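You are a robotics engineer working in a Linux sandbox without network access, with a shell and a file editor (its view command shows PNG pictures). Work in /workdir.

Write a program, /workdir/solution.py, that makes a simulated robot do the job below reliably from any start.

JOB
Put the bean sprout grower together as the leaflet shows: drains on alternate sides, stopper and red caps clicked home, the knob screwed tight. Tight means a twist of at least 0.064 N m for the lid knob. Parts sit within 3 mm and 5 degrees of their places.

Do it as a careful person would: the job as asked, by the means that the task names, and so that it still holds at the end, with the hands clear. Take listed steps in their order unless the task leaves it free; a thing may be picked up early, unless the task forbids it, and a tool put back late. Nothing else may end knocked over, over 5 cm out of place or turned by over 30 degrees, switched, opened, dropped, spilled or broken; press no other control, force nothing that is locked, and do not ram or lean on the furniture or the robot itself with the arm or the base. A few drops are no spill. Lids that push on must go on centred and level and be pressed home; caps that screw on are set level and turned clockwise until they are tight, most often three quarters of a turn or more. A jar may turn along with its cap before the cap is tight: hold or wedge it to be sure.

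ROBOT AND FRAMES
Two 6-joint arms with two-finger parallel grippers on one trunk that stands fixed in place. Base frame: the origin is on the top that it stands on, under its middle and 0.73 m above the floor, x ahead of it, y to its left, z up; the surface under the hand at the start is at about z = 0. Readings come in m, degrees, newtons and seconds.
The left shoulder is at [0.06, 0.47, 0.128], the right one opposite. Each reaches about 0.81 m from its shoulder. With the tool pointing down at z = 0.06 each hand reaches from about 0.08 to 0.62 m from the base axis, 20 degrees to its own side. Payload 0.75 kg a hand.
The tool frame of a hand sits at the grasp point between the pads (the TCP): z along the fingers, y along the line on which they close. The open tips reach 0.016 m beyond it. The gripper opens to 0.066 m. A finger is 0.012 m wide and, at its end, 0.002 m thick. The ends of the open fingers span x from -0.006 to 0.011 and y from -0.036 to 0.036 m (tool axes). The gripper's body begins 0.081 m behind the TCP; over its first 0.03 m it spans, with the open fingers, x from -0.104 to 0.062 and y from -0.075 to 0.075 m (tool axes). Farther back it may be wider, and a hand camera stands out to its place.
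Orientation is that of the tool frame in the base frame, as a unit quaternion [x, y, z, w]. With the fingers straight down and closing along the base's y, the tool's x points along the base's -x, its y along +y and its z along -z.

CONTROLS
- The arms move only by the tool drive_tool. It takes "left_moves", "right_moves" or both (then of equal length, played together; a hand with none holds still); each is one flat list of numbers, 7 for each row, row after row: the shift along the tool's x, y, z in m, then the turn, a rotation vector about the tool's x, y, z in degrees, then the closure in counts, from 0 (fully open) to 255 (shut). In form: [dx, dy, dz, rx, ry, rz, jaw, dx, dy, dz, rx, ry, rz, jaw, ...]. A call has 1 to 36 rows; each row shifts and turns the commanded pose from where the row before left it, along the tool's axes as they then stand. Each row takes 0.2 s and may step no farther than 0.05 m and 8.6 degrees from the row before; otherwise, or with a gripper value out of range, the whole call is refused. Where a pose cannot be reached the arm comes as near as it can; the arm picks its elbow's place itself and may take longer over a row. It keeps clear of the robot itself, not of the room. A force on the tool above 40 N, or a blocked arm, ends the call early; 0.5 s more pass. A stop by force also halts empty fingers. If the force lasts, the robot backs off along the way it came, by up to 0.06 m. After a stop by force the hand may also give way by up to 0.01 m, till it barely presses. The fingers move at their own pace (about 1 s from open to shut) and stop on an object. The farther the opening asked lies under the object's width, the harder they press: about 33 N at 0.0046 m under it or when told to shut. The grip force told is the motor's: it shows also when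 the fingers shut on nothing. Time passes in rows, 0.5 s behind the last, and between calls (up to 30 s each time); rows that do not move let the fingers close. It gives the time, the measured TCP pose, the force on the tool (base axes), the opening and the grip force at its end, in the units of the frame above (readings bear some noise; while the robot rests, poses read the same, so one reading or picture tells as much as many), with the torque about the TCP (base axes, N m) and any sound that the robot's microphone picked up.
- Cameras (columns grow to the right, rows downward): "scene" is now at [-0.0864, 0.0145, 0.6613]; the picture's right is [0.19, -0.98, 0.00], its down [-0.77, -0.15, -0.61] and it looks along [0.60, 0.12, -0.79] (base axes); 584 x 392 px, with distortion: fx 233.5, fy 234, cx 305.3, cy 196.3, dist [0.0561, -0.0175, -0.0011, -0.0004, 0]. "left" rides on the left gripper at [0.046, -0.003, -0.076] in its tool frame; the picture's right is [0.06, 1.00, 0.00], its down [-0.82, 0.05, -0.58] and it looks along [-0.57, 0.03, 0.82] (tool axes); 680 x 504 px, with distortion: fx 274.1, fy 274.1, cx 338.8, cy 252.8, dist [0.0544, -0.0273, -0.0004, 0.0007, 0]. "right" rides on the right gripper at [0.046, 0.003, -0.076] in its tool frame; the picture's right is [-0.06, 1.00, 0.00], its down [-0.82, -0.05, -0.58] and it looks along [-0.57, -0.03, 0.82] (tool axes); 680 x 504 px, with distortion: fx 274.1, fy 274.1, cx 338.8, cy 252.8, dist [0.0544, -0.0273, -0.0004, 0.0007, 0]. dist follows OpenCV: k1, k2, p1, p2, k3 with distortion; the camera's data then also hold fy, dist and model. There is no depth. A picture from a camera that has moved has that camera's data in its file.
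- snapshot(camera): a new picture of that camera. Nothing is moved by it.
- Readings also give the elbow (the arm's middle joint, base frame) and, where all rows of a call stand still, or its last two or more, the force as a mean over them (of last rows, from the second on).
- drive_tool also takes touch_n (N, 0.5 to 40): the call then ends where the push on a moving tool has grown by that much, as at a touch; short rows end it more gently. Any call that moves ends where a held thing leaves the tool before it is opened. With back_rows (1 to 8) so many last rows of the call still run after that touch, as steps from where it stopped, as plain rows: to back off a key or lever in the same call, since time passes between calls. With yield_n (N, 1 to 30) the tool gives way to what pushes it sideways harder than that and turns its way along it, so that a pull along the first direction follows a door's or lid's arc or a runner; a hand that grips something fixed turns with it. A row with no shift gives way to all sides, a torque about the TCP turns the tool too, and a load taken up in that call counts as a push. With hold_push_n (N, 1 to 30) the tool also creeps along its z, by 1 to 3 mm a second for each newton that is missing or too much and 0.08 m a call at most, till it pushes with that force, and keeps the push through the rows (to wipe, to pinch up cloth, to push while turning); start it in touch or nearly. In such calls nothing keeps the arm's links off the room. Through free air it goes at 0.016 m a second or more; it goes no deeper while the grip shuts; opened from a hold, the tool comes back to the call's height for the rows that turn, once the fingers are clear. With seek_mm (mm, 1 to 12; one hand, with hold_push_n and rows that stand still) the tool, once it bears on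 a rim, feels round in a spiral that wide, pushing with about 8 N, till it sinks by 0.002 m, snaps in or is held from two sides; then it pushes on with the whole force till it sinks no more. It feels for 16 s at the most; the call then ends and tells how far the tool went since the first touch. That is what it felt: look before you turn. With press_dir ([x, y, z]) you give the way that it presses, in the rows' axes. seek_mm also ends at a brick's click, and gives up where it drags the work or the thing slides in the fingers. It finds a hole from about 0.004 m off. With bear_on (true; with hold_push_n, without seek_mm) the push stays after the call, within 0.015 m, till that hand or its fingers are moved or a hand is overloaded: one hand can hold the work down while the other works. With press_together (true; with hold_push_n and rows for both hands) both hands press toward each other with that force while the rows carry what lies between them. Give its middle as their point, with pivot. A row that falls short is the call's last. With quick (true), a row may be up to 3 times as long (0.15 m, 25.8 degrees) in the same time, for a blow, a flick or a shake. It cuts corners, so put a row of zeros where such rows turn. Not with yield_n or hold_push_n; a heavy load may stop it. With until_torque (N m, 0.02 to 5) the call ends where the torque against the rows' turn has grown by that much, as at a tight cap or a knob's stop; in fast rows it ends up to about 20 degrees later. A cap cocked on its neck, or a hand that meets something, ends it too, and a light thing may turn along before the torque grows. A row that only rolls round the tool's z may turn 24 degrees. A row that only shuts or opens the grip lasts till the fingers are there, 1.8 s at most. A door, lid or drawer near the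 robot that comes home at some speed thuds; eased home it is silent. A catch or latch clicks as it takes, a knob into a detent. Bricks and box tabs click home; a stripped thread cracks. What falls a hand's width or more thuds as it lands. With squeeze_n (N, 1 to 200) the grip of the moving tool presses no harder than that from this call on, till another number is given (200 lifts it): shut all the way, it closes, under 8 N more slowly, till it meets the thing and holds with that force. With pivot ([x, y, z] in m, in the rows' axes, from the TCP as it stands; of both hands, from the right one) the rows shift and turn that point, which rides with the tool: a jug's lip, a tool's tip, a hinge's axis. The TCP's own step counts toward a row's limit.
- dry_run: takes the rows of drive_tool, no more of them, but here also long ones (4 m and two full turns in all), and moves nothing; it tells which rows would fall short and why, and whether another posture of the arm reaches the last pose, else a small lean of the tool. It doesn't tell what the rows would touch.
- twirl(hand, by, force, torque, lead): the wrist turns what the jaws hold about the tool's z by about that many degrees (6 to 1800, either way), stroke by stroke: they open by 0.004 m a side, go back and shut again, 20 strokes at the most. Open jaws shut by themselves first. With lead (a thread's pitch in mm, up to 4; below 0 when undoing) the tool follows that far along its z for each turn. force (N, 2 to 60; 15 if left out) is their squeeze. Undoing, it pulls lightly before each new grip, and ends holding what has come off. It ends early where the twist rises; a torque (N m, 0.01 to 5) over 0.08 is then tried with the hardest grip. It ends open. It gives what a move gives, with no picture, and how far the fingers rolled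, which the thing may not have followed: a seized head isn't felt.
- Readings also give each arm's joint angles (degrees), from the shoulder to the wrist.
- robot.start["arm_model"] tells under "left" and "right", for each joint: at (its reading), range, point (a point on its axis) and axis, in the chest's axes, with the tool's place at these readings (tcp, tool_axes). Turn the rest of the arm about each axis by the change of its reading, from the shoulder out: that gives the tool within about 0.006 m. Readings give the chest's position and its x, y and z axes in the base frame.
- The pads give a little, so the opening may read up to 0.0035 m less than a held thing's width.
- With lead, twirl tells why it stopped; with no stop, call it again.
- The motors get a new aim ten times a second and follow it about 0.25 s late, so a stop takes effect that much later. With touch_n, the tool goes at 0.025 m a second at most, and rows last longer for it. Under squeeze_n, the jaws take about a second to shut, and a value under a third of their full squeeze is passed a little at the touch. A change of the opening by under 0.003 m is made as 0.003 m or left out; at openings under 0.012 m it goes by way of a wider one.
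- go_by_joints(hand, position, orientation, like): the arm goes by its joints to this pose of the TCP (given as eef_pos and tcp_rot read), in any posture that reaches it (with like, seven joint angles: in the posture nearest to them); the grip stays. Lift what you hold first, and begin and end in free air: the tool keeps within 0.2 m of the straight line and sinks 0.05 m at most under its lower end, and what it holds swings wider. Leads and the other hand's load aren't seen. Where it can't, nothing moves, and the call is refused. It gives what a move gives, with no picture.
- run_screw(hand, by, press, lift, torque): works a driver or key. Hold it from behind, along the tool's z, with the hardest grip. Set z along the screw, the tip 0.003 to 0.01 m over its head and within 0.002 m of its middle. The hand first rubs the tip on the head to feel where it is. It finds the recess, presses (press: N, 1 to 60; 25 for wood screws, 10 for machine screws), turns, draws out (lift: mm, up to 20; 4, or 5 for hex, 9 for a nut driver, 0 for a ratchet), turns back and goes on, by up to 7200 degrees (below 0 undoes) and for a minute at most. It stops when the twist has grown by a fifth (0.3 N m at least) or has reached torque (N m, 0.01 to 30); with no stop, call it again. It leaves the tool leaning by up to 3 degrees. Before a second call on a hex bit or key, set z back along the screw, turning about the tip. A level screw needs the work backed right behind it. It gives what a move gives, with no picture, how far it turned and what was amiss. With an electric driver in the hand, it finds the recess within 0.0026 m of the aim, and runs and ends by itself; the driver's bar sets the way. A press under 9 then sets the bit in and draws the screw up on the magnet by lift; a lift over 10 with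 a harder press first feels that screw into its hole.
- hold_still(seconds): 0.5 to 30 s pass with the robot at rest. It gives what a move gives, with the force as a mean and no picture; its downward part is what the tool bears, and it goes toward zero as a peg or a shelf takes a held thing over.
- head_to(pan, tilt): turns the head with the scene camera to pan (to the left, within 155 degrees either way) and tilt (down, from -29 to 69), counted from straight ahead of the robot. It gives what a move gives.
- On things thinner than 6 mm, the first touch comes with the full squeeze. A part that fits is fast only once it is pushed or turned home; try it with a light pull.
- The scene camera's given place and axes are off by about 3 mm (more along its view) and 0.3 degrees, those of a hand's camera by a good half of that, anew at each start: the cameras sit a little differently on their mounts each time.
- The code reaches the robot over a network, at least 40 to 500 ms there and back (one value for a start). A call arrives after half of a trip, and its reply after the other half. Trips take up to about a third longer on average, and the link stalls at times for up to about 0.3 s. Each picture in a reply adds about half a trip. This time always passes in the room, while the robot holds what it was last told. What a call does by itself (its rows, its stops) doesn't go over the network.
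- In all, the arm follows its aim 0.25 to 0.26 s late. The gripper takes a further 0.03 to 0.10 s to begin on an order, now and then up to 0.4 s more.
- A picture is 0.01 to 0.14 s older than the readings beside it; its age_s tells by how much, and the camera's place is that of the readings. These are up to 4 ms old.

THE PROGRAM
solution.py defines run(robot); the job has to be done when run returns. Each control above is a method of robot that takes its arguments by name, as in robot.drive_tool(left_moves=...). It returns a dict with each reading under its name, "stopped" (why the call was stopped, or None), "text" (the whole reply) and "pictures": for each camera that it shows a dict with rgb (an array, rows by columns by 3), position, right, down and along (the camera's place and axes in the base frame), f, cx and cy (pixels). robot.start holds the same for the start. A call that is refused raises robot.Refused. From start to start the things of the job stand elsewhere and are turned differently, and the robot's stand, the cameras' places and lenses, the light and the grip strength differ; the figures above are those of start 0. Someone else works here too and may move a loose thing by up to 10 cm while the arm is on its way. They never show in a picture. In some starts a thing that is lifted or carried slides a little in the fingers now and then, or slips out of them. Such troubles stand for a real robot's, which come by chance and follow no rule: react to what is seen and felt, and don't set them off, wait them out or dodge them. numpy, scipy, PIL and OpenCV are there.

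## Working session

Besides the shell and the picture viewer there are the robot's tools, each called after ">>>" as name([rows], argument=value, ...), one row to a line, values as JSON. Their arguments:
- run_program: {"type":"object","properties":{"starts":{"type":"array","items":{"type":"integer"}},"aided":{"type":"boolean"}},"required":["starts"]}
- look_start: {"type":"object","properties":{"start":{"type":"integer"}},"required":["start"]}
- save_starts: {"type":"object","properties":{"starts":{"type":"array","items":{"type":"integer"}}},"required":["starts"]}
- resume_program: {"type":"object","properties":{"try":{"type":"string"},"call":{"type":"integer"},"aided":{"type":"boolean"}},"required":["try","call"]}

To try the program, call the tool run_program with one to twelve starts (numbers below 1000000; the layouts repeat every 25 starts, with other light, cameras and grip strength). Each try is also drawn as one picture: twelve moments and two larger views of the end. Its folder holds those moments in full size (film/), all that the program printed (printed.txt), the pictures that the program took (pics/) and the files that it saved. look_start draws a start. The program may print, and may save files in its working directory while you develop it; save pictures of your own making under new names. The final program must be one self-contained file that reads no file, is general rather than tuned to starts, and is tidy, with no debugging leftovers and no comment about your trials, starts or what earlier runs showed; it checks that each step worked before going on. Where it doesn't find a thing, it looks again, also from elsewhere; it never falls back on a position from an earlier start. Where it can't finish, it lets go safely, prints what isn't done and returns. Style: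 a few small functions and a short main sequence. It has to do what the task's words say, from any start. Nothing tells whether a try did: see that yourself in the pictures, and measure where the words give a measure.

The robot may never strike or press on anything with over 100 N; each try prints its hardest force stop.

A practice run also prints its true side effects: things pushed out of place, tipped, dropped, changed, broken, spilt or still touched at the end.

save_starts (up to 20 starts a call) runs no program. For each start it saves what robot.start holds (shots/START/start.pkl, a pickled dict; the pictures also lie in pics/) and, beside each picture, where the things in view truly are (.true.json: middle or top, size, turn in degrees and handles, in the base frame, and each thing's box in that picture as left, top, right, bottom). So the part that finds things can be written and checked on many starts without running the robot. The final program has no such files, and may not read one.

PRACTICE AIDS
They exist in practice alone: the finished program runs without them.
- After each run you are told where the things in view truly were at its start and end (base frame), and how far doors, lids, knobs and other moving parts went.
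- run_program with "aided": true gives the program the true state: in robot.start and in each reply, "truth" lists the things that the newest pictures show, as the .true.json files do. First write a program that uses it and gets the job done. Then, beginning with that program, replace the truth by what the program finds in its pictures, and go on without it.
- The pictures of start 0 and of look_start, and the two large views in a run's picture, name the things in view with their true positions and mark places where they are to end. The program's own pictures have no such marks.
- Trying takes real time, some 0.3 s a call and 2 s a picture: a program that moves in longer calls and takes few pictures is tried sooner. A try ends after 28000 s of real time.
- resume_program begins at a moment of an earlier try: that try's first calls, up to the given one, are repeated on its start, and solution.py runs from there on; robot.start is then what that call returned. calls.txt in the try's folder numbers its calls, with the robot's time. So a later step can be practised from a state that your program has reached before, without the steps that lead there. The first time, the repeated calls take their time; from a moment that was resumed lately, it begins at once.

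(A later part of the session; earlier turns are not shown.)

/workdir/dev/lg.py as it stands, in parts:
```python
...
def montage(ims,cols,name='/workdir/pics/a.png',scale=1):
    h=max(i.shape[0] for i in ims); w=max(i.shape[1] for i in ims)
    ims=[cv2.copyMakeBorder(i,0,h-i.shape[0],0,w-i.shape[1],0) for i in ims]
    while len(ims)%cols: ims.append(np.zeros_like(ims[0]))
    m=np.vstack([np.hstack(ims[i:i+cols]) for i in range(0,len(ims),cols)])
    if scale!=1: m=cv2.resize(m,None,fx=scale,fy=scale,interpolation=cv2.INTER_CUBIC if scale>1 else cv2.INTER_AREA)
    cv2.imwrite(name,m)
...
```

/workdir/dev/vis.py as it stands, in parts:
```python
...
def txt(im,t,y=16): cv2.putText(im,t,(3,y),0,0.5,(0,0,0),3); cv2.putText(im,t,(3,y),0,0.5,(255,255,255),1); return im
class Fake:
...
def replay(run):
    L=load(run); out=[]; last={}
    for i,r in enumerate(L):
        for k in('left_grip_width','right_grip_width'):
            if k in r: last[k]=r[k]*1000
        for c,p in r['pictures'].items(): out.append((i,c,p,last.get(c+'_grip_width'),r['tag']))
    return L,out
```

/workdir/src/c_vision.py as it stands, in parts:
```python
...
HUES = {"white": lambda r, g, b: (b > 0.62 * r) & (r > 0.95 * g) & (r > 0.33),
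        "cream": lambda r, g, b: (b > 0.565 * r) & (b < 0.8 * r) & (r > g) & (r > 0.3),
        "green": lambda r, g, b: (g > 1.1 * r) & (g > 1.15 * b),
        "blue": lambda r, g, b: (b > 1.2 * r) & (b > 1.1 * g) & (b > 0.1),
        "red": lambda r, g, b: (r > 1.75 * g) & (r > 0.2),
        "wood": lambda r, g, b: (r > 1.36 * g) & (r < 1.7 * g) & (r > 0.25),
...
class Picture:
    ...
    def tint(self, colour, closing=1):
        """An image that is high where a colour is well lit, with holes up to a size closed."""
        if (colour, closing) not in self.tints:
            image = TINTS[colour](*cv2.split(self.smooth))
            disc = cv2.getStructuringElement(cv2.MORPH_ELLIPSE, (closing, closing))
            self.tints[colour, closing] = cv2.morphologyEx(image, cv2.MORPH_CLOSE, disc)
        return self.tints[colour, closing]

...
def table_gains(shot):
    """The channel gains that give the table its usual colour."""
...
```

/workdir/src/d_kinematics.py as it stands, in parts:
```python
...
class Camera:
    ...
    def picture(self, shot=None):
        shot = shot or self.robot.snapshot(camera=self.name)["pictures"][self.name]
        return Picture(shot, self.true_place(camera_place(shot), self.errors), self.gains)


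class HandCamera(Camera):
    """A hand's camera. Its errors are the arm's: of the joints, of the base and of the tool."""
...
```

```bash
cd /workdir; cat src/d_kinematics.py src/e_arm.py src/f_bench.py src/g_job.py
```

```text
# ---------------------------------------------------------------- kinematics and calibration

SHOULDERS = {"left": np.array([60, 470, 128.0]), "right": np.array([60, -470, 128.0])}
UPPER_ARM, FOREARM, HAND = np.array([60, 0, 300.0]), 300.0, 200.0
TOOL_AXES = np.array([[0, 0, 1.0], [0, 1, 0], [-1, 0, 0]])


def spin(axis, angle):
    c, s = np.cos(np.radians(angle)), np.sin(np.radians(angle))
    i, j = (axis + 1) % 3, (axis + 2) % 3
    R = np.eye(3)
    R[i, i], R[i, j], R[j, i], R[j, j] = c, -s, s, c
    return R


def forward(side, joints):
    """The tool's pose at these joint angles."""
    R = spin(2, joints[0]) @ spin(1, joints[1])
    elbow = SHOULDERS[side] + R @ UPPER_ARM
    R = R @ spin(1, joints[2] - 90)
    wrist = elbow + FOREARM * R[:, 0]
    R = R @ spin(0, joints[3]) @ spin(1, joints[4]) @ spin(0, joints[5])
    T = np.eye(4)
    T[:3, :3], T[:3, 3] = R @ TOOL_AXES, wrist + HAND * R[:, 0]
    return T


def backward(side, T):
    """The joint angles, with the elbow up, that bring the tool to a pose or as near as can be."""
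    w = T[:3, 3] - HAND * T[:3, 2] - SHOULDERS[side]
    upper, span, crook = norm(UPPER_ARM), norm(w), np.arctan2(UPPER_ARM[0], UPPER_ARM[2])
    lift = np.arccos(np.clip((upper ** 2 + span ** 2 - FOREARM ** 2) / (2 * upper * span), -1, 1))
    bend = np.arccos(np.clip((upper ** 2 + FOREARM ** 2 - span ** 2) / (2 * upper * FOREARM), -1, 1))
    waist, shoulder, elbow = np.degrees([np.arctan2(w[1], w[0]),
                                         np.arctan2(norm(w[:2]), w[2]) - lift - crook,
                                         np.pi - bend + crook])
    M = (spin(2, waist) @ spin(1, shoulder + elbow - 90)).T @ T[:3, :3] @ TOOL_AXES.T
    wrist = np.arctan2(M[1, 0], -M[2, 0]), np.arccos(np.clip(M[0, 0], -1, 1)), np.arctan2(M[0, 1], M[0, 2])
    return np.r_[waist, shoulder, elbow, np.degrees(wrist)]


def tool_reading(reply, side):
    T = pose(*np.multiply(reply[side + "_eef_pos"], 1000))
    T[:3, :3] = Rotation.from_quat(reply[side + "_tcp_rot"]).as_matrix()
    return T


class Camera:
    """The scene camera, which truly sits a little off its given place."""
    doubt = np.array([4, 4, 6, 0.4, 0.4, 0.4])

    def __init__(self, robot, name):
        self.robot, self.name = robot, name
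        self.gains = table_gains(robot.start["pictures"][name])
        self.errors = np.zeros(len(self.doubt))

    def true_place(self, given, errors):
        return given @ pose(*errors)

    def picture(self, shot=None):
        shot = shot or self.robot.snapshot(camera=self.name)["pictures"][self.name]
        return Picture(shot, self.true_place(camera_place(shot), self.errors), self.gains)


class HandCamera(Camera):
    """A hand's camera. Its errors are the arm's: of the joints, of the base and of the tool."""
    doubt = np.array([3, 3, 3, 3, 3, 3, 6, 6, 6, 2, 2, 2, 0.2, 0.2, 0.2])

    def __init__(self, robot, name):
        super().__init__(robot, name)
        self.mount = inv(tool_reading(robot.start, name)) @ camera_place(robot.start["pictures"][name])

    def true_place(self, given, errors):
        joints = backward(self.name, given @ inv(self.mount)) + errors[:6]
        return pose(*errors[6:9]) @ forward(self.name, joints) @ pose(*errors[9:]) @ self.mount

    def true_tool(self, joints):
        """Where the fingers truly are when the joints read so."""
        return pose(*self.errors[6:9]) @ forward(self.name, joints + self.errors[:6])

    def joints_for(self, T):
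        return backward(self.name, pose(*-self.errors[6:9]) @ T) - self.errors[:6]


class Part:
    def __init__(self, shape, T):
        self.shape, self.T = shape, T


class Sighting:
    """A part on the table as one picture shows it, for the calibration."""

    def __init__(self, camera, picture, part, fit):
        self.camera, self.part, self.given = camera, part, camera_place(picture.shot)
        self.view = inv(picture.place) @ fit.T
        floor = np.diag([0.6, 0.6, 0.8, 0.5, 0.5, 0.25]) ** 2 * max(1, norm(self.view[:3, 3]) / 220) ** 2
        self.weight = inv(np.linalg.cholesky(4 * fit.cov + floor))


def calibrate(sightings):
    """Adjusts the cameras' errors and the parts' places on the table till the sightings agree."""
    cameras = list(dict.fromkeys(s.camera for s in sightings))
    parts = list(dict.fromkeys(s.part for s in sightings))
    starts = [c.errors for c in cameras] + [np.r_[p.T[:2, 3], yaw_of(p.T)] for p in parts]
    cuts = np.cumsum([len(values) for values in starts])[:-1]

    def misses(x):
        values = dict(zip(cameras + parts, np.split(x, cuts)))
        back = {p: inv(pose(*values[p][:2], rz=values[p][2])) for p in parts}
        places, out = {}, [values[c] / c.doubt for c in cameras]
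        for s in sightings:
            key = s.given.tobytes()
            if key not in places:
                places[key] = s.camera.true_place(s.given, values[s.camera])
            miss = s.weight @ vector(back[s.part] @ places[key] @ s.view)
            out.append(miss / (1 + miss @ miss / 16) ** 0.25)
        return np.concatenate(out)

    found = np.split(least_squares(misses, np.concatenate(starts), max_nfev=8, ftol=1e-3).x, cuts)
    for camera, errors in zip(cameras, found):
        camera.errors = errors
    for part, (x, y, yaw) in zip(parts, found[len(cameras):]):
        part.T = pose(x, y, rz=yaw)


def sight_parts(camera, picture, parts, spread, solids):
    """Sightings of the square parts, in a picture whose place is in doubt by a spread."""
    square = [p for p in parts if not p.shape.round]
    move = align(picture, [(p.shape, p.T) for p in square], picture.place, np.array(spread), solids)
    picture.place = inv(move) @ picture.place
    solids = [(shape, inv(move) @ T) for shape, T in solids]
    for part in square:
        others = solids + [(p.shape, p.T) for p in square if p is not part]
        fit = locate(picture, part.shape, part.T, (4, 4, 4, 2, 2, 2), others)
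        down = picture.place[2, 3] / norm((picture.place - part.T)[:3, 3])
        if fit.share > 0.7 and fit.count > 50 and down > 0.45:
            yield Sighting(camera, picture, part, fit)


# ---------------------------------------------------------------- arms

OPEN = 66.0
DOWN = pose(ry=180)
JOINT_LIMITS = np.array([[-170, -95, 30, -140, 15, -168], [170, 66, 165, 140, 118, 168]])


def hand_spheres(width):
    """Balls (x, y, z, radius) in the tool frame that fill a hand."""
    fingers = [(2, side * (width / 2 + y), z, r) for side in (-1, 1)
               for y, z, r in ((0, 10, 6), (3, -4, 10), (7, -28, 17), (10, -56, 26))]
    return np.array(fingers + [(-6, -48, -102, 33), (-6, 48, -102, 33), (-6, 0, -102, 33), (48, 0, -90, 17),
                               (-55, 0, -118, 36), (-90, 0, -118, 36), (0, 0, -155, 45), (0, 0, -210, 50)])


class Arm:
    """An arm that is led in true poses, making up for the friction in its joints.

    A joint stays put while its command lies within a band round its reading, so each is
    commanded to the edge of that band in the way it is to go. The bands are learnt as it moves."""

    def __init__(self, robot, side):
        self.robot, self.side, self.camera = robot, side, HandCamera(robot, side)
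        self.band = np.array([[-0.15, -1.2, -0.5, -0.05, -0.9, -0.3], [0.2, 0.4, 0.5, 0.2, -0.5, 0.1]])
        self.opening, self.load = OPEN, None
        self.read(robot.start)
        self.command = backward(side, pose(*tool_reading(robot.start, side)[:3, 3]) @ DOWN)

    def read(self, reply):
        self.joints = backward(self.side, tool_reading(reply, self.side))
        self.width = reply[self.side + "_grip_width"] * 1000
        return reply

    @property
    def tool(self):
        return self.camera.true_tool(self.joints)

    def fingers(self):
        return Fingers(self.width), self.tool

    def spheres(self, joints, width=None):
        """The hand and the forearm at these joint angles, as balls in the base frame."""
        T, balls = self.camera.true_tool(joints), hand_spheres(self.opening if width is None else width)
        elbow = SHOULDERS[self.side] + spin(2, joints[0]) @ spin(1, joints[1]) @ UPPER_ARM
        forearm = np.linspace(T[:3, 3] - HAND * T[:3, 2], elbow, 6)[1:]
        return np.r_[np.c_[carry(T, balls[:, :3]), balls[:, 3]], np.c_[forearm, np.full(5, 40)]]

    def loaded(self, joints):
        """The arm's balls together with some for the part that it holds."""
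        if self.load is None:
            return self.spheres(joints)
        shape, grip = self.load
        reach = 0 if shape.round else shape.half - 18
        centres = np.array([(x, y, 18) for x in (-reach, 0, reach) for y in (-reach, 0, reach)])
        centres = carry(self.camera.true_tool(joints) @ grip, centres)
        return np.r_[self.spheres(joints), np.c_[centres, np.full(9, 20)]]

    def line(self, start, goal, step):
        """Joint angles along a straight line of the tool from one set of them to another."""
        a, b = self.camera.true_tool(start), self.camera.true_tool(goal)
        count = int(max(norm((a - b)[:3, 3]) / step, norm(vector(inv(a) @ b)[3:]) / 8,
                        abs(goal - start).max() / 8)) + 1
        path = []
        for t in np.arange(1, count + 1) / count:
            T = self.camera.true_tool(start + t * (goal - start))
            T[:3, 3] = (a + t * (b - a))[:3, 3]
            path.append(self.camera.joints_for(T))
        return path

    def send(self, commands, **options):
        """Plays commanded joint angles as rows."""
        jaw = float(np.clip((OPEN - self.opening) / OPEN * 255, 0, 255))
        rows = []
        for command in commands:
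            step = inv(forward(self.side, self.command)) @ forward(self.side, command)
            shift, turn = np.split(vector(step), 2)
            count = int(max(norm(shift) / 49.5, norm(turn) / 8.5)) + 1
            for k in range(count):
                back = pose(0, 0, 0, *(-turn * k / count))[:3, :3]
                rows.append([*(back @ shift / count / 1000), *(turn / count), jaw])
            self.command = command
        for first in range(0, len(rows), 36):
            moves = {self.side + "_moves": np.ravel(rows[first:first + 36]).tolist()}
            reply = self.read(self.robot.drive_tool(**moves, **options))
            if reply["stopped"]:
                break
        return reply

    def follow(self, path, learn=True, **options):
        """Leads the joints along a path."""
        at, way, lead = self.joints, np.zeros(6), self.command - self.joints
        commands = []
        for joints in path + path[-1:]:
            moving = abs(joints - at) > 0.06
            way = np.where(moving, np.sign(joints - at), way)
            lead = np.where(moving, np.where(way > 0, self.band[1], self.band[0]), lead)
            at = np.where(moving, joints, at)
            commands.append(at + lead)
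        reply = self.send(commands, **options)
        if learn and not reply["stopped"]:
            short = (at - self.joints) * abs(way)
            self.band += 0.3 * np.clip(short, -0.6, 0.6) * np.array([way < 0, way > 0])
        return reply

    def move(self, T, step=45, **options):
        return self.follow(self.line(self.joints, self.camera.joints_for(T), step), **options)

    def settle(self, T, within=0.6, tries=5):
        """Moves till the readings put the tool at a pose."""
        for _ in range(tries):
            miss = vector(inv(T) @ self.tool)
            if norm(miss[:3]) < within and norm(miss[3:]) < 0.7 * within:
                return
            self.move(T, 20)

    def set_jaws(self, opening, **options):
        self.opening = opening
        return self.send([self.command], **options)


# ---------------------------------------------------------------- the bench

KIT = {BASIN: 1, LID: 1, BLUE: 1, MESH: 3, GREEN: 3, STOPPER: 1, CAP: 4, KNOB: 1}


class Bench:
    """The robot and what it knows of the parts."""

    def __init__(self, robot):
        self.robot, self.head = robot, Camera(robot, "scene")
        self.left, self.right = self.arms = Arm(robot, "left"), Arm(robot, "right")
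        self.parts, self.sightings, self.overviews = [], [], [self.head.picture(robot.start["pictures"]["scene"])]
        self.clutter, self.stack = [], []

    def other(self, arm):
        return self.right if arm is self.left else self.left

    def of(self, shape):
        return [part for part in self.parts if part.shape is shape]

    def loose(self, shape):
        return [part for part in self.of(shape) if part not in self.stack]

    def solids(self, *but):
        return [(p.shape, p.T) for p in self.parts if p not in but] + [arm.fingers() for arm in self.arms]

    def map_clutter(self):
        """Marks, in each overview, what is neither table nor a part."""
        self.clutter = []
        for picture in self.overviews:
            r, g, b = cv2.split(picture.smooth)
            mask = np.uint8(~((r > 1.15 * g) & (r < 1.5 * g) & (b < 0.6 * r) & (b > 0.3 * r)))
            for part in self.parts:
                half, top = part.shape.half + 10, part.shape.height + 5
                corners = np.array(list(itertools.product((-half, half), (-half, half), (0, top))))
                cv2.fillConvexPoly(mask, cv2.convexHull(np.int32(picture.pixels(carry(part.T, corners)))), 0)
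            mask = cv2.morphologyEx(mask, cv2.MORPH_OPEN, np.ones((5, 5), np.uint8))
            self.clutter.append((picture, cv2.distanceTransform(1 - mask, cv2.DIST_L2, 3)))

    def clutter_gap(self, balls):
        """The gap between balls and clutter, which may be wherever a ball and its foot both show it."""
        gap = np.full(len(balls), -np.inf if self.clutter else np.inf)
        for (picture, distance), points in itertools.product(self.clutter, (balls[:, :3], balls[:, :3] * (1, 1, 0))):
            size = norm(points - picture.place[:3, 3], axis=1) / picture.shot["f"]
            gap = np.maximum(gap, sample(distance, picture.pixels(points)) * size - balls[:, 3])
        return gap

    def crowding(self, balls, ignore=(), others=None):
        """A cost for how near balls come to the parts, to clutter and to other balls."""
        centres, radii = balls[:, :3], balls[:, 3]
        gaps = [(p.shape.distance(carry(inv(p.T), centres)) - radii).min() for p in self.parts
                if p not in ignore and (norm(centres - p.T[:3, 3], axis=1) - radii).min() < 2 * p.shape.half + 30]
        gaps.append(self.clutter_gap(balls).min() + 4)
        gaps.append((balls[:, 2] - balls[:, 3])[balls[:, 3] > 12].min(initial=99))
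        if others is not None:
            gaps.append((norm(balls[:, None, :3] - others[:, :3], axis=2) - balls[:, 3:] - others[:, 3]).min() - 15)
        return (np.maximum(12 - np.array(gaps), 0) ** 2).sum() / 30

    def hazard(self, arm, T, width=None, ignore=(), others=None):
        """A cost for holding the tool at a pose; over 10 is unfit."""
        joints = arm.camera.joints_for(T)
        margin = np.minimum(joints - JOINT_LIMITS[0], JOINT_LIMITS[1] - joints)
        if margin.min() < 0:
            return 1000.0
        return (np.maximum(14 - margin, 0) ** 2).sum() / 50 + self.crowding(arm.spheres(joints, width), ignore, others)

    def travel(self, arm, T, ignore=()):
        """Goes to a pose by the lowest way that is clear."""
        goal, other = arm.camera.joints_for(T), self.other(arm)
        others, best = other.spheres(other.joints), None
        for rise in (None, 0, 30, 60, 100, 150, 200):
            stops = [arm.joints, goal]
            if rise is not None:
                height = max(arm.tool[2, 3], T[2, 3]) + rise
                stops[1:1] = [arm.camera.joints_for(lifted(arm, end, height)) for end in (arm.tool, T)
                              if end[2, 3] < height - 5]
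            path = [joints for a, b in zip(stops, stops[1:]) for joints in arm.line(a, b, 45)]
            cost = sum(self.crowding(arm.loaded(joints), ignore, others) for joints in path[:-1]) + len(path) / 4
            if best is None or cost < best[0]:
                best = cost, path
        return arm.follow(best[1])

    def viewpoint(self, arm, target, distance, slant=(0, 20), others=None, near=None):
        """A clear pose whose camera shows a target from a distance, at a slant from straight above."""
        random, best = np.random.default_rng(1), (np.inf, None)
        near = arm.joints if near is None else near
        for _ in range(400):
            bearing, roll = random.uniform(-180, 180, 2)
            aim = pose(ry=random.uniform(11, 15)) @ pose(rx=random.uniform(-15, 15))
            eye = (pose(*target, rz=bearing) @ pose(ry=random.uniform(*slant)) @ pose(z=distance, rz=roll - bearing)
                   @ DOWN @ aim)
            T = eye @ pose(*-arm.camera.mount[:3, 3])
            cost = tilt_of(T @ DOWN) / 20 + abs(arm.camera.joints_for(T) - near).max() / 60
            if cost < best[0]:
                best = min(best, (cost + self.hazard(arm, T, OPEN, others=others), T), key=lambda b: b[0])
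        return best[1]

    def park(self, arm):
        side = np.sign(SHOULDERS[arm.side][1])
        self.travel(arm, pose(270, side * 350, 290, rz=-side * 45) @ DOWN)

    def add(self, shape, fits):
        """Takes up the parts found that are still missing and stand where no other does."""
        for fit in fits:
            free = all(apart(fit.T, p.T) > 0.85 * (shape.half + p.shape.half) for p in self.parts)
            if free and len(self.of(shape)) < KIT[shape]:
                self.parts.append(Part(shape, level(fit.T)))

    def overview(self):
        """Finds the large parts with the scene camera."""
        picture = self.head.picture()
        self.overviews.append(picture)
        for shape in KIT:
            if not shape.round:
                self.add(shape, search(picture, shape, []))
        self.sightings += sight_parts(self.head, picture, self.parts, (1, 1, 1, 0.1, 0.1, 0.1), [])
        self.map_clutter()

    def sight(self, arm, spread):
        """Takes a picture with a hand's camera and calibrates the arm by it."""
        picture = arm.camera.picture()
        self.sightings += sight_parts(arm.camera, picture, self.parts, spread, [arm.fingers()])
        calibrate(self.sightings)
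        return picture.shot

    def survey(self):
        self.robot.head_to(pan=0, tilt=58)
        for arm in self.arms:
            self.park(arm)
        self.overview()
        basin, shots = self.of(BASIN)[0].T[:3, 3], []
        for arm, shape in zip(self.arms, (GREEN, MESH)):
            own = np.mean([p.T[:3, 3] for p in self.of(shape)], axis=0)
            views = [(own, 300, (0, 20), -90), (basin + (110, 0, 0), 310, (0, 20), 0),
                     (basin + (0, 0, 30), 240, (35, 45), 90), (own, 250, (0, 20), 130)]
            for k, (target, distance, slant, roll) in enumerate(views):
                near = np.r_[arm.joints[:5], roll]
                self.travel(arm, self.viewpoint(arm, target, distance, slant, near=near))
                shots.append((arm, self.sight(arm, (7, 7, 7, 3, 3, 3) if k < 3 else (4, 4, 4, 1, 1, 1))))
            self.park(arm)
        for shape in (STOPPER, CAP, KNOB):
            fits = []
            for arm, shot in shots:
                picture = arm.camera.picture(shot)
                fingers = Fingers(OPEN), picture.place @ inv(arm.camera.mount)
                fits += search(picture, shape, self.solids() + [fingers])
            self.add(shape, sorted(fits, key=lambda fit: -fit.score * fit.count))


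def lifted(arm, T, height):
    """A tool pose raised to a height, and drawn in as far as the arm's reach demands."""
    T = pose(z=height - T[2, 3]) @ T
    wrist = T[:3, 3] - HAND * T[:3, 2] - SHOULDERS[arm.side]
    room = np.sqrt(max(580 ** 2 - wrist[2] ** 2, 0))
    return pose(*(wrist[:2] * min(0, room / norm(wrist[:2]) - 1))) @ T


# ---------------------------------------------------------------- taking and placing

# For each kind: how high above its foot the fingers bite, and their opening on the way there.
BITES = {GREEN: (28, 24), BLUE: (28, 24), MESH: (16, 30), LID: (22, 44),
         CAP: (18, 34), KNOB: (16, 46), STOPPER: (25, 30)}
PIPE_X, FLOOR, FOOT = 36.0, 9.0, 7.4


class Trouble(Exception):
    """A step has not worked."""


def grips(shape, leans):
    """The tool poses, in a part's frame, by which it can be held, each with its lean."""
    height = BITES[shape][0]
    if shape in (GREEN, BLUE):
        holds = [pose(rz=wall) @ pose(60.5, 0, height, rz=side) for wall in range(0, 360, 90) for side in (90, -90)]
    else:
        holds = [pose(z=height, rz=yaw) for yaw in range(0, 360, 180 if shape is MESH else 15)]
    return [(hold @ DOWN @ pose(ry=lean) @ pose(z=-8), lean) for hold in holds for lean in leans]


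def look_height(shape):
    return 45 if shape.round else 70


def take_cost(bench, arm, part, grip):
    T = part.T @ grip
    return (bench.hazard(arm, T, BITES[part.shape][1], [part])
            + bench.hazard(arm, pose(z=look_height(part.shape)) @ T, OPEN, [part]))


def put_cost(bench, arm, part, T):
    ignore = [part] + [p for p in bench.stack if p.shape is MESH]
    return sum(bench.hazard(arm, pose(z=z) @ T, BITES[part.shape][1] - 8, ignore) for z in (0, 50)) / 2


def plan(bench, arms, parts, goals, leans=(0, 10, -10, 20, -20, 30, -30)):
    """The easiest arm, part, grip and goal, with its cost in front."""
    best = (np.inf,)
    for arm in arms:
        puts = {}
        for part in parts:
            for grip, lean in grips(part.shape, leans):
                cost = abs(lean) / 5 + take_cost(bench, arm, part, grip)
                for goal in goals if cost < min(best[0], 1000) else ():
                    key = (np.round(goal @ grip, 2) + 0.0).tobytes()
                    if key not in puts:
                        puts[key] = put_cost(bench, arm, part, goal @ grip)
                    if cost + puts[key] < best[0]:
                        best = cost + puts[key], arm, part, grip, goal
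    return best


def drain_turn(picture, T):
    """The quarter turn that brings a tray's x axis onto its drain pipe, and how clear that is."""
    grey = picture.smooth.sum(2)
    detail = abs(grey - cv2.GaussianBlur(grey, (0, 0), 3 * scale_at(picture, T)))
    pipe = np.mgrid[PIPE_X - 4:PIPE_X + 5:2, -4:5:2, 14:25:3].reshape(3, -1).T
    turns = (0, 90, 180, 270)
    marks = [sample(detail, picture.pixels(carry(T @ pose(rz=turn), pipe))).mean() for turn in turns]
    return marks


def find(bench, arm, part, spread, picture=None):
    """Looks for a part near where it should be."""
    picture = picture or arm.camera.picture()
    fit = locate(picture, part.shape, part.T, spread, bench.solids(part))
    print('  find', part.shape.name, vector(inv(part.T) @ fit.T), 'share %.2f count %d score %.2f' % (fit.share, fit.count, fit.score))
    return fit


def take(bench, arm, part, grip):
    shape = part.shape
    arm.opening = OPEN
    bench.travel(arm, pose(z=look_height(shape)) @ part.T @ grip)
    fit = find(bench, arm, part, (4, 4, 0.7, 0.3, 0.3, 0.01) if shape.round else (4, 4, 2, 0.7, 0.7, 2))
    part.T = level(fit.T, fit.T[2, 3])
    arm.opening = BITES[shape][1]
    T = part.T @ grip
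    arm.move(pose(z=25) @ T, 20)
    arm.move(T, 10)
    arm.settle(T, 1.5, 2)
    print('  at grip', vector(inv(T) @ arm.tool))
    arm.set_jaws(0)
    print('  closed', arm.width, vector(inv(T) @ arm.tool))
    held = inv(arm.tool) @ part.T
    arm.load = shape, held
    arm.move(pose(z=30) @ arm.tool, 15)
    print('  lifted', arm.width)
```

```bash
cd /workdir; cat dev/logger.py dev/x2.py dev/vis.py dev/lg.py dev/build.py; ls runs/009_start4 runs/009_start4/*/ | head -100; cat runs/009_start4/printed.txt | head -80
```

```text
# ---- dev logging
import pickle, time, traceback
np.set_printoptions(precision=2,suppress=True,linewidth=170)
LOG=[]; TRUTH=[]
NAMES={'drip basin':BASIN,'sprouting tray':GREEN,'watering tray':BLUE,'seed mesh':MESH,'grower lid':LID,'siphon cap':CAP,'lid knob':KNOB,'basin stopper':STOPPER}
class Spy:
    def __init__(s,robot): s._r=robot; s.start=robot.start; s.Refused=robot.Refused; s.n=0; s.bench=None; s._keep('start',{},robot.start)
    def _keep(s,name,kw,r):
        e={k:v for k,v in r.items() if k not in('pictures',)}; e['call']=name; e['kw']=kw; e['n']=s.n; e['tag']=name
        e['pictures']={c:{k:v for k,v in p.items() if k!='rgb'}|{'png':cv2.imencode('.png',p['rgb'][:,:,::-1])[1]} for c,p in r.get('pictures',{}).items()}
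        b=getattr(s,'bench',None)
        if b: e['state']=dict(parts=[(p.shape.name,p.T) for p in b.parts],errors={c.name:c.errors for c in(b.head,b.left.camera,b.right.camera)},arms={a.side:(a.joints,a.command,a.band.copy(),a.width) for a in b.arms})
        LOG.append(e)
        if 'truth' in r: TRUTH[:]=r['truth']
        extra=[l for l in r['text'].split('\n') if not l.startswith(('left_','right_','chest','head','time_s','truth')) and 'joints allow' not in l and l.strip()]
        if name not in('start','snapshot') and (r['stopped'] or extra): print('   #',s.n,name,r['stopped'],[x[:300] for x in extra])
    def __getattr__(s,name):
        def call(**kw):
            s.n+=1; r=getattr(s._r,name)(**kw); s._keep(name,kw,r); return r
        return call
def true_near(name,T):
    c=[t for t in TRUTH if NAMES.get(t['name']) is name]
    if not c: return None
    t=min(c,key=lambda t:norm(np.array(t['centre'])*1e3-carry(T,np.array([0,0,name.height/2]))))
    return (np.array(t['centre'])*1e3).round().tolist(),t['yaw'],t['tilt'],t['foot_top_z']
def dev(main):
    def run(robot):
        spy=Spy(robot)
        try: main(spy)
        except Exception: print(traceback.format_exc())
        pickle.dump(LOG,open('log.pkl','wb'))
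    return run
def main(robot):
    b=robot.bench=Bench(robot); b.survey()
    basin=b.of(BASIN)[0]; basin.T=basin.T@pose(rz=round((-90-yaw_of(basin.T))/90)*90); b.stack=[basin]
    for p in b.of(GREEN)+b.of(BLUE): p.T=p.T@pose(rz=round((-90-yaw_of(p.T))/90)*90)
    L,R=b.arms
    goal=basin.T@pose(z=55-FOOT); t0=time.process_time()
    cost,arm,part,grip,goal=plan(b,[L],b.loose(GREEN),[goal]); print('plan',cost,vector(part.T),vector(grip),time.process_time()-t0)
    others=L.spheres(L.camera.joints_for(pose(z=15)@goal@grip))
    b.travel(R,b.viewpoint(R,goal[:3,3]+(0,0,25),240,(40,55),others=others))
    take(b,L,part,grip); L.camera.picture()
    fit=find(b,R,basin,(4,4,2,.7,.7,2)); goal=fit.T@pose(z=55-FOOT); basin.T=fit.T
    held=L.load[1]
    b.travel(L,pose(z=16)@goal@inv(held),[part])
    def see():
        part.T=L.tool@held; f=find(b,R,part,(3,3,3,2,2,2)); print(robot.n,'  rel goal',vector(inv(goal)@f.T),true_near(GREEN,f.T),true_near(BASIN,basin.T)); return inv(L.tool)@f.T
    held=see(); L.camera.picture()
    for off in [(0,0,0),(1.5,0,0),(0,2,0),(3,0,0),(0,0,2),(0,0,0)]:
        print('OFF',off)
        g=goal@pose(off[0],off[1],0,rz=off[2])
        L.move(pose(z=12)@g@inv(held),10); L.settle(pose(z=12)@g@inv(held),0.8,4); held=see()
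        L.settle(pose(z=11)@g@inv(held),0.8,3)
        L.move(pose(z=-3)@g@inv(held),4,learn=False); print('  tool err',vector(inv(g)@L.tool@held)); see()
        f=find(b,R,basin,(2,2,1,.3,.3,1))
        if off!=(0,0,0) or robot.n<50: L.move(pose(z=14)@L.tool,10)
    L.set_jaws(16); L.load=None; L.move(pose(z=50)@L.tool,20); part.T=goal; f=find(b,R,part,(3,3,3,2,2,2)); print(true_near(GREEN,f.T))
run=dev(main)
from lg import *
import build, time
exec(compile(build.src(),'sol','exec'))
np.set_printoptions(precision=2,suppress=True,linewidth=170)
NAMES={'drip basin':BASIN,'sprouting tray':GREEN,'watering tray':BLUE,'seed mesh':MESH,'grower lid':LID,'siphon cap':CAP,'lid knob':KNOB,'basin stopper':STOPPER}
def truth(things):
    return [(NAMES[t['name']],pose(t['centre'][0]*1e3,t['centre'][1]*1e3,t['foot_top_z'][0]*1e3,rz=t['yaw'])) for t in things if t['name'] in NAMES]
def start(n): return pickle.load(open(f'/workdir/shots/{n}/start.pkl','rb'))
def tru(n,c='scene'): return truth(json.load(open(f'/workdir/shots/{n}/pics/000_{c}.true.json'))['things'])
def alltru(n):
    out=[]
    for c in('scene','left','right'):
        for s,T in tru(n,c):
            if not any(s is s2 and apart(T,T2)<3 for s2,T2 in out): out.append((s,T))
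    return out
def show(pic,items,solids=(),scale=2,tint=None,box=None):
    base=np.clip(pic.rgb[:,:,::-1],0,1)**0.75 if tint is None else np.dstack([np.clip(pic.tint(*tint)*0.8+0.4,0,1)]*3)
    im=cv2.resize((base*255).astype(np.uint8),None,fx=scale,fy=scale,interpolation=cv2.INTER_CUBIC)
    for s,T in items:
        P,N,o=seen_edges(pic,s,T,[x for x in solids if not(x[0] is s and norm((x[1]-T)[:3,3])<25)])
        if len(P)==0: continue
        uv=pic.pixels(carry(T,P)); off,st=find_steps(pic,s,T,(P,N,o),1.5,True)
        for u,a,b in zip(uv,off,st):
            cv2.circle(im,tuple(np.round(((u+.5)*scale-.5)*8).astype(int).tolist()),9,(255,0,255) if abs(a)<.6 and b>.012 else (0,255,255),-1,cv2.LINE_AA,3)
    if box is not None: im=im[max(0,int(box[1]*scale)):int(box[3]*scale),max(0,int(box[0]*scale)):int(box[2]*scale)]
    return im
def crop(pic,s,T,items=None,solids=(),size=360,tint=None,rad=None):
    c=pic.pixels(carry(T,np.array([0,0,s.height/2]))); r=(rad or s.half*1.5+8)*scale_at(pic,T); k=size/(2*r)
    big=show(pic,[(s,T)] if items is None else items,solids,scale=min(k,6),tint=tint); k0=min(k,6)
    M=np.array([[k/k0,0,size/2-(c[0]+.5)*k],[0,k/k0,size/2-(c[1]+.5)*k]])
    return cv2.warpAffine(big,M,(size,size))
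def txt(im,t,y=16): cv2.putText(im,t,(3,y),0,0.5,(0,0,0),3); cv2.putText(im,t,(3,y),0,0.5,(255,255,255),1); return im
class Fake:
    def __init__(s,start): s.start=start
def own(cam,pic,w=66): return [(Fingers(w),pic.place@inv(cam.mount))]
def replay(run):
    L=load(run); out=[]; last={}
    for i,r in enumerate(L):
        for k in('left_grip_width','right_grip_width'):
            if k in r: last[k]=r[k]*1000
        for c,p in r['pictures'].items(): out.append((i,c,p,last.get(c+'_grip_width'),r['tag']))
    return L,out
import pickle,cv2,numpy as np,glob,json,sys
def load(run):
    run=glob.glob(f'/workdir/runs/{run}*')[0]
    L=pickle.load(open(run+'/log.pkl','rb'))
    for r in L:
        for p in r['pictures'].values():
            if 'png' in p: p['rgb']=cv2.imdecode(p['png'],1)[:,:,::-1].copy()
    return L
def montage(ims,cols,name='/workdir/pics/a.png',scale=1):
    h=max(i.shape[0] for i in ims); w=max(i.shape[1] for i in ims)
    ims=[cv2.copyMakeBorder(i,0,h-i.shape[0],0,w-i.shape[1],0) for i in ims]
    while len(ims)%cols: ims.append(np.zeros_like(ims[0]))
    m=np.vstack([np.hstack(ims[i:i+cols]) for i in range(0,len(ims),cols)])
    if scale!=1: m=cv2.resize(m,None,fx=scale,fy=scale,interpolation=cv2.INTER_CUBIC if scale>1 else cv2.INTER_AREA)
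    cv2.imwrite(name,m)
def gam(im,g=0.6): return (255*(im/255.)**g).astype(np.uint8)
import glob,sys
def src(extra=()):
    return ''.join(open(f).read() for f in sorted(glob.glob('/workdir/src/?_*.py'))+list(extra))
if __name__=='__main__':
    s=src(sys.argv[1:]).rstrip()+'\n'; compile(s,'solution.py','exec'); open('/workdir/solution.py','w').write(s); print(len(s.split('\n')),'lines')
runs/009_start4:
calls.txt
film
film.png
log.pkl
pics
printed.txt
solution.py

runs/009_start4/film/:
00_0s.png
01_7s.png
02_19s.png
03_41s.png
04_54s.png
05_68s.png
06_80s.png
07_90s.png
08_102s.png
09_120s.png
10_134s.png
11_144s.png

runs/009_start4/pics/:
000_left.json
000_left.png
000_right.json
000_right.png
000_scene.json
000_scene.png
005_scene.json
005_scene.png
008_left.json
008_left.png
011_left.json
011_left.png
013_left.json
013_left.png
016_left.json
016_left.png
020_right.json
020_right.png
023_right.json
023_right.png
026_right.json
026_right.png
029_right.json
029_right.png
036_left.json
036_left.png
043_left.json
043_left.png
044_right.json
044_right.png
046_right.json
046_right.png
048_left.json
048_left.png
055_right.json
055_right.png
057_right.json
057_right.png
058_right.json
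058_right.png
067_right.json
067_right.png
073_right.json
073_right.png
074_right.json
074_right.png
080_right.json
080_right.png
083_right.json
083_right.png
084_right.json
084_right.png
088_right.json
088_right.png
093_right.json
093_right.png
094_right.json
094_right.png
098_right.json
098_right.png
100_right.json
100_right.png
101_right.json
101_right.png
107_right.json
107_right.png
109_right.json
109_right.png
110_right.json
110_right.png
114_right.json
114_right.png
plan 0.0 [430.09 171.08   0.     0.     0.   -86.48] [-60.5    0.    36.   127.28 127.28  -0.  ] 0.3289728220000008
  find green tray [-0.26  0.61  1.2   0.31 -0.23 -0.04] share 0.96 count 141 score 0.70
  at grip [-0.53  0.46  0.97  0.08 -0.09  0.15]
  closed 2.1 [-0.07  0.58 -0.92  0.07  0.02  0.17]
  lifted 2.1
  find basin [ 0.75  0.88 -0.65  0.34 -0.02 -0.05] share 0.93 count 215 score 0.14
  find green tray [ 1.81  0.26  1.56  0.7   0.04 -0.29] share 0.88 count 136 score 0.12
34   rel goal [ 1.37 -0.1  14.71  0.55  0.35 -0.37] ([256.0, 0.0, 83.0], -108.0, 1, [0.06, 0.106]) ([257.0, 0.0, 28.0], -108.0, 0, [0.0, 0.055])
OFF (0, 0, 0)
  find green tray [-0.13  0.22 -0.09  0.01  0.04  0.15] share 0.83 count 133 score 0.09
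41   rel goal [-0.79 -0.   10.63 -0.12  0.34  0.05] ([257.0, 2.0, 79.0], -108.0, 1, [0.056, 0.102]) ([257.0, 0.0, 28.0], -108.0, 0, [0.0, 0.055])
  tool err [ 0.37  0.75  2.71  0.11 -0.05  0.28]
  find green tray [ 0.04 -0.44 -0.18 -0.02 -0.13 -0.13] share 0.81 count 135 score 0.06
43   rel goal [ 0.41  0.31  2.53  0.09 -0.18  0.16] ([257.0, 1.0, 71.0], -108.0, 0, [0.049, 0.093]) ([257.0, 0.0, 28.0], -108.0, 0, [0.0, 0.055])
  find basin [-0.31  0.07 -0.34  0.03  0.04  0.07] share 0.75 count 61 score 0.02
OFF (1.5, 0, 0)
  find green tray [-0.16  0.22 -0.02 -0.08  0.08 -0.05] share 0.87 count 136 score 0.11
51   rel goal [ 1.56 -0.95 12.1  -0.22 -0.07 -0.23] ([255.0, 0.0, 80.0], -108.0, 0, [0.058, 0.103]) ([257.0, 0.0, 28.0], -108.0, 0, [0.0, 0.055])
  tool err [-0.37  0.79  2.45  0.22  0.2   0.12]
  find green tray [ 0.12 -0.17  0.26 -0.05 -0.25 -0.13] share 0.82 count 136 score 0.07
56   rel goal [ 1.26  0.62  2.7   0.17 -0.05 -0.  ] ([256.0, 0.0, 71.0], -108.0, 0, [0.049, 0.093]) ([257.0, 0.0, 28.0], -108.0, 0, [0.0, 0.055])
  find basin [-0.27  0.29 -0.29  0.05  0.02  0.1 ] share 0.74 count 60 score 0.01
OFF (0, 2, 0)
  find green tray [ 0.11  0.    0.5   0.02 -0.04 -0.02] share 0.79 count 126 score 0.09
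62   rel goal [ 0.34  2.06 12.18  0.11  0.08 -0.01] ([258.0, 0.0, 80.0], -108.0, 0, [0.058, 0.102]) ([257.0, 0.0, 28.0], -108.0, 0, [0.0, 0.055])
  tool err [ 0.46 -0.56  3.7   0.13 -0.38  0.  ]
  find green tray [ 0.08 -0.14 -0.75 -0.05  0.23  0.06] share 0.78 count 132 score 0.06
65   rel goal [ 0.54  1.3   2.94  0.08 -0.15  0.06] ([257.0, 1.0, 71.0], -108.0, 0, [0.049, 0.093]) ([257.0, 0.0, 28.0], -108.0, 0, [0.0, 0.055])
  find basin [-0.35  0.18 -0.13  0.07  0.03  0.08] share 0.75 count 60 score 0.01
OFF (3, 0, 0)
  find green tray [-0.05 -0.21 -0.32  0.13  0.11 -0.09] share 0.81 count 127 score 0.09
69   rel goal [ 2.64  0.86 11.6   0.2   0.34  0.1 ] ([256.0, -2.0, 80.0], -108.0, 0, [0.057, 0.102]) ([257.0, 0.0, 28.0], -108.0, 0, [0.0, 0.055])
  tool err [-0.14  0.49  3.22  0.13 -0.27  0.01]
  find green tray [ 1.17 -0.03  2.84 -0.   -2.83 -0.13] share 0.82 count 132 score 0.11
74   rel goal [ 4.01  0.46  6.06  0.13 -3.1  -0.12] ([256.0, -1.0, 74.0], -108.0, 3, [0.049, 0.099]) ([257.0, 0.0, 28.0], -108.0, 0, [0.0, 0.055])
  find basin [-0.39  0.12 -0.33  0.06 -0.02  0.12] share 0.74 count 60 score 0.02
OFF (0, 0, 2)
  find green tray [-0.11  0.07  0.06 -0.16 -0.23  0.14] share 0.85 count 131 score 0.13
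78   rel goal [-0.29 -0.19 11.84 -0.32 -0.37  2.13] ([256.0, 2.0, 80.0], -106.0, 1, [0.057, 0.103]) ([257.0, 0.0, 28.0], -108.0, 0, [0.0, 0.055])
  tool err [ 0.82  2.14  3.55  0.46 -0.65 -0.07]
  find green tray [ 0.71 -0.89  1.8  -0.1  -1.6  -0.68] share 0.81 count 132 score 0.10
80   rel goal [ 1.47  1.29  5.35  0.4  -2.24  1.25] ([257.0, 0.0, 73.0], -107.0, 2, [0.049, 0.098]) ([257.0, 0.0, 28.0], -108.0, 0, [0.0, 0.055])
  find basin [-0.4   0.14 -0.47  0.05 -0.01  0.11] share 0.75 count 61 score 0.01
OFF (0, 0, 0)
  find green tray [ 0.02  0.1  -0.01 -0.    0.08 -0.19] share 0.86 count 135 score 0.11
86   rel goal [ 0.1  -0.22 11.45 -0.06  0.14 -0.27] ([256.0, 1.0, 79.0], -108.0, 0, [0.057, 0.102]) ([257.0, 0.0, 28.0], -108.0, 0, [0.0, 0.055])
  tool err [ 0.27  0.93  3.27  0.22 -0.46  0.33]
  find green tray [-0.16 -0.5  -0.41 -0.04  0.31 -0.06] share 0.83 count 137 score 0.06
88   rel goal [ 0.12  0.43  2.86  0.18 -0.15  0.26] ([257.0, 1.0, 71.0], -108.0, 0, [0.049, 0.093]) ([257.0, 0.0, 28.0], -108.0, 0, [0.0, 0.055])
  find basin [-0.4   0.12 -0.22  0.04 -0.01  0.25] share 0.75 count 60 score 0.01
  find green tray [ 0.29  0.22  2.74 -0.04 -0.18  0.37] share 0.79 count 143 score 0.08
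([257.0, 1.0, 71.0], -108.0, 0, [0.049, 0.093])
```

View /workdir/start0/pics/000_scene.png

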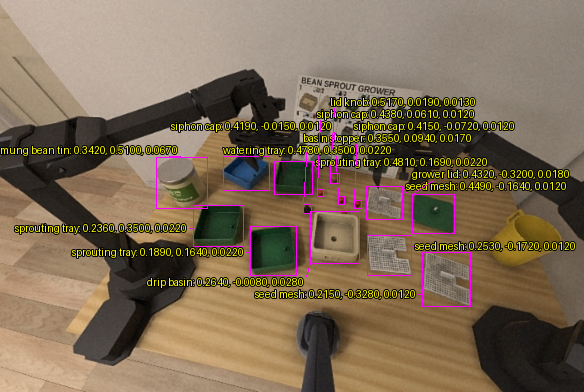

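```bash
cd /workdir/dev; cat > v6.py <<'E'
from vis import *
L,out=replay('009')
ims=[]
for i,c,p,w,tag in out:
    print(i,c,tag,p['rgb'].reshape(-1,3).mean(0))
sel=[o for o in out if o[0] in (24,27,33,34,35,43)]
for i,c,p,w,tag in sel: ims.append(txt(p['rgb'][:,:,::-1].copy(),f'{i} {c}'))
montage(ims,2)
E
python3 v6.py
```

```text
0 scene start [139.99 121.41  98.76]
0 right start [142.13 124.08  96.31]
0 left start [119.47 112.07  94.74]
4 scene snapshot [146.38 127.02 103.16]
6 left snapshot [112.08 102.74  84.76]
8 left snapshot [127.99 115.92  96.05]
10 left snapshot [127.86 115.27  92.72]
12 left snapshot [107.58 101.27  79.04]
15 right snapshot [135.67 117.74  88.67]
17 right snapshot [140.17 123.84  93.88]
19 right snapshot [138.13 125.34  99.2 ]
21 right snapshot [144.79 125.16  95.69]
25 left snapshot [75.17 79.62 72.44]
31 left snapshot [59.21 68.98 66.7 ]
32 right snapshot [136.74 122.07  95.85]
34 right snapshot [127.43 115.53  91.83]
35 left snapshot [79.96 79.59 61.32]
41 right snapshot [114.82 102.82  81.03]
43 right snapshot [118.63 106.41  83.96]
44 right snapshot [113.54 101.6   80.03]
51 right snapshot [120.35 108.25  85.42]
56 right snapshot [117.02 104.84  82.67]
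57 right snapshot [113.95 101.96  80.32]
62 right snapshot [110.7   99.08  77.93]
65 right snapshot [106.98  95.65  75.16]
66 right snapshot [124.24 112.05  88.6 ]
69 right snapshot [115.1  103.1   81.23]
74 right snapshot [114.57 102.59  80.63]
75 right snapshot [116.63 104.56  82.23]
78 right snapshot [114.97 102.97  81.03]
80 right snapshot [112.41 100.58  79.04]
81 right snapshot [108.49  97.03  76.16]
86 right snapshot [107.93  96.53  75.86]
88 right snapshot [111.38  99.62  78.37]
89 right snapshot [111.82 100.02  78.69]
92 right snapshot [99.22 88.91 69.28]
```

```bash
cd /workdir/dev; cat > v6.py <<'E'
from vis import *
L,out=replay('009')
ims=[]
sel=[o for o in out if o[0] in (25,31,32,34,35,43)]
for i,c,p,w,tag in sel: ims.append(txt(p['rgb'][:,:,::-1].copy(),f'{i} {c}'))
montage(ims,2)
E
python3 v6.py
```

```text
(no output)
```

View /workdir/pics/a.png

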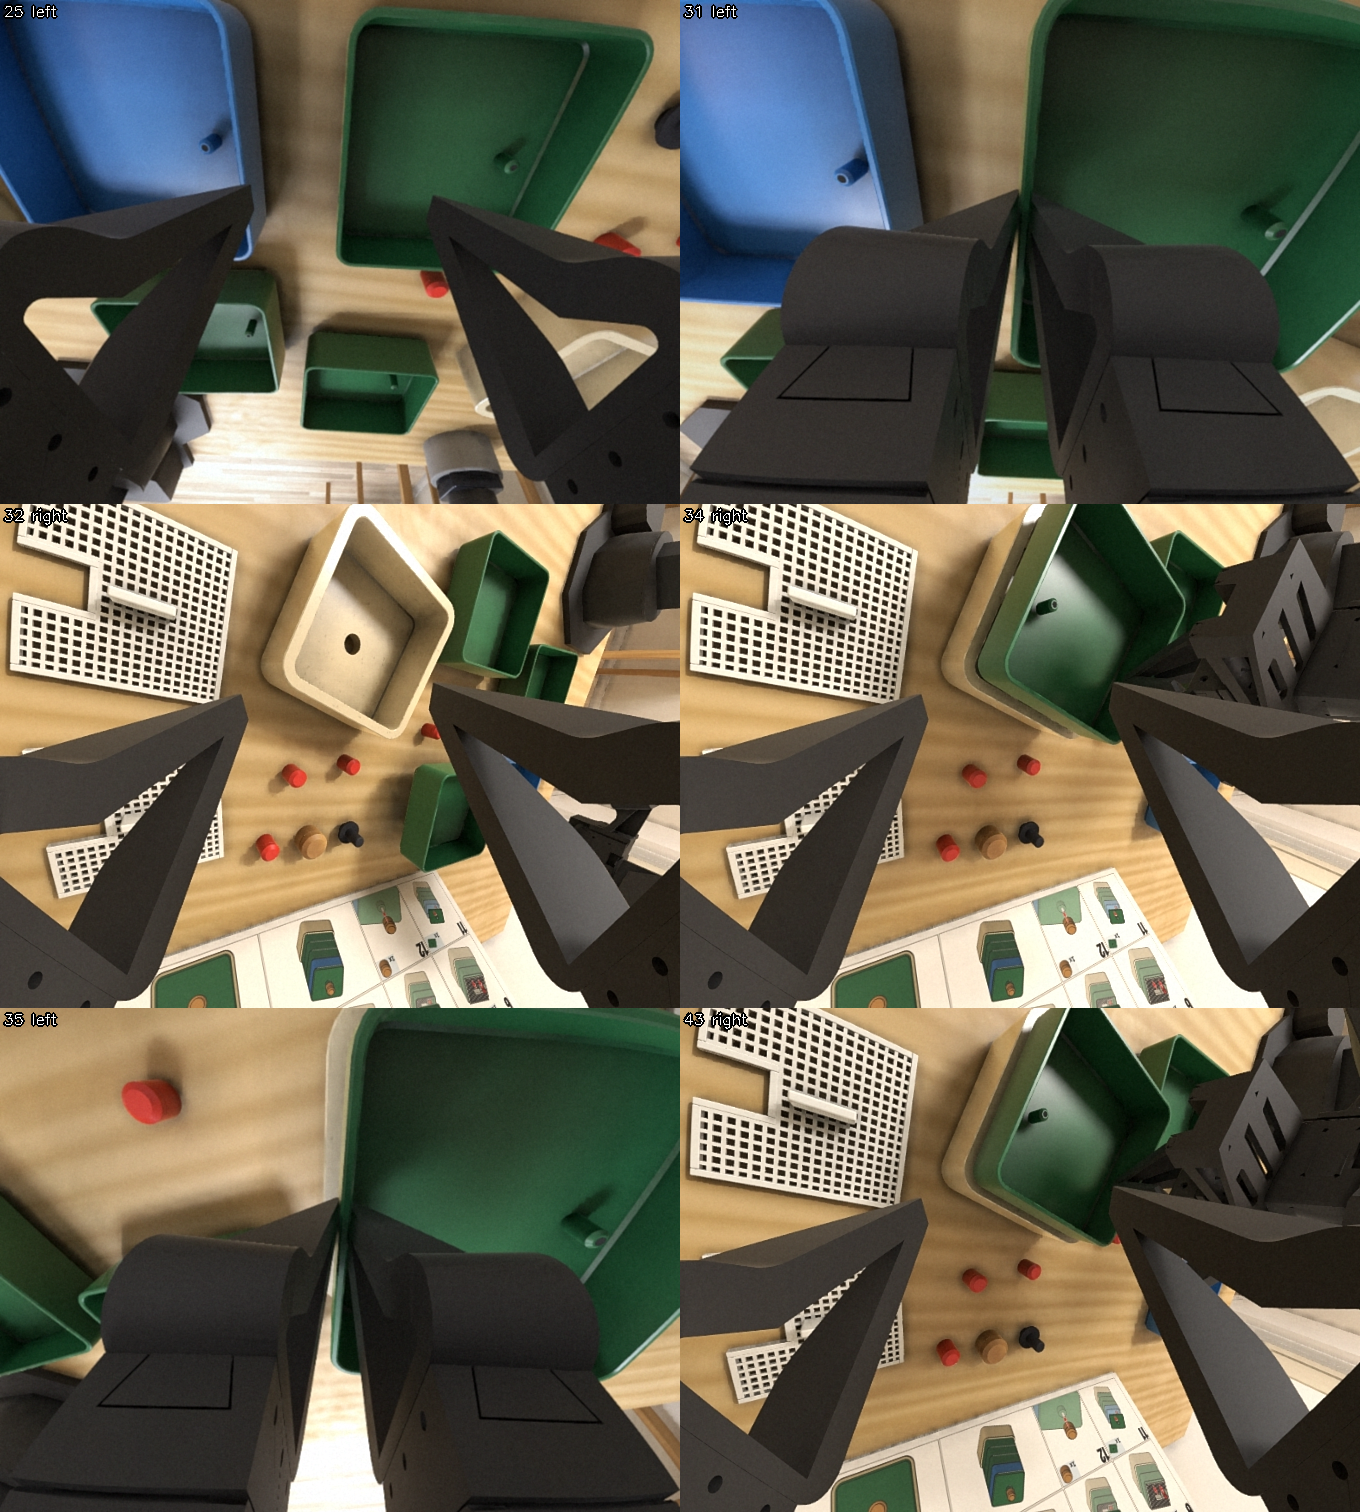

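```bash
cd /workdir/dev; cat > v7.py <<'E'
from vis import *
L,out=replay('009')
fake=Fake(L[0])
cams={c:HandCamera(fake,c) for c in('left','right')}
print({c:k.gains for c,k in cams.items()})
ims=[]
for i,c,p,w,tag in out:
    if i not in (32,43): continue
    cam=cams[c]; cam.errors=L[i]['state']['errors'][c]
    pic=cam.picture(p)
    print(i,table_gains(p))
    r,g,b=cv2.split(pic.smooth)
    col='cream' if i==32 else 'green'
    ims+= [(np.clip(pic.rgb[:,:,::-1],0,1)*255).astype(np.uint8), np.dstack([np.uint8(HUES[col](r,g,b))*255]*3), np.dstack([np.uint8(np.clip(pic.tint(col)*.8+.3,0,1)*255)]*3)]
    for uv in [(300,170),(320,150),(400,100),(360,60),(440,60),(250,250),(285,120)]: print(uv,pic.smooth[uv[1],uv[0]])
montage([i[:280,200:560] for i in ims],3,scale=1.3)
E
python3 v7.py
```

```text
{'left': array([1.05, 0.97, 0.89], dtype=float32), 'right': array([1.03, 1.01, 0.99], dtype=float32)}
32 [1.39 1.37 1.33]
(300, 170) [0.77 0.66 0.5 ]
(320, 150) [0.89 0.77 0.59]
(400, 100) [0.32 0.26 0.16]
(360, 60) [0.34 0.28 0.19]
(440, 60) [0.66 0.53 0.38]
(250, 250) [0.91 0.73 0.49]
(285, 120) [0.59 0.45 0.28]
43 [1.61 1.61 1.5 ]
(300, 170) [0.22 0.26 0.15]
(320, 150) [0.24 0.35 0.22]
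(400, 100) [0.41 0.46 0.38]
(360, 60) [0.58 0.63 0.53]
(440, 60) [0.04 0.14 0.06]
(250, 250) [0.6  0.45 0.28]
(285, 120) [0.53 0.41 0.25]
```

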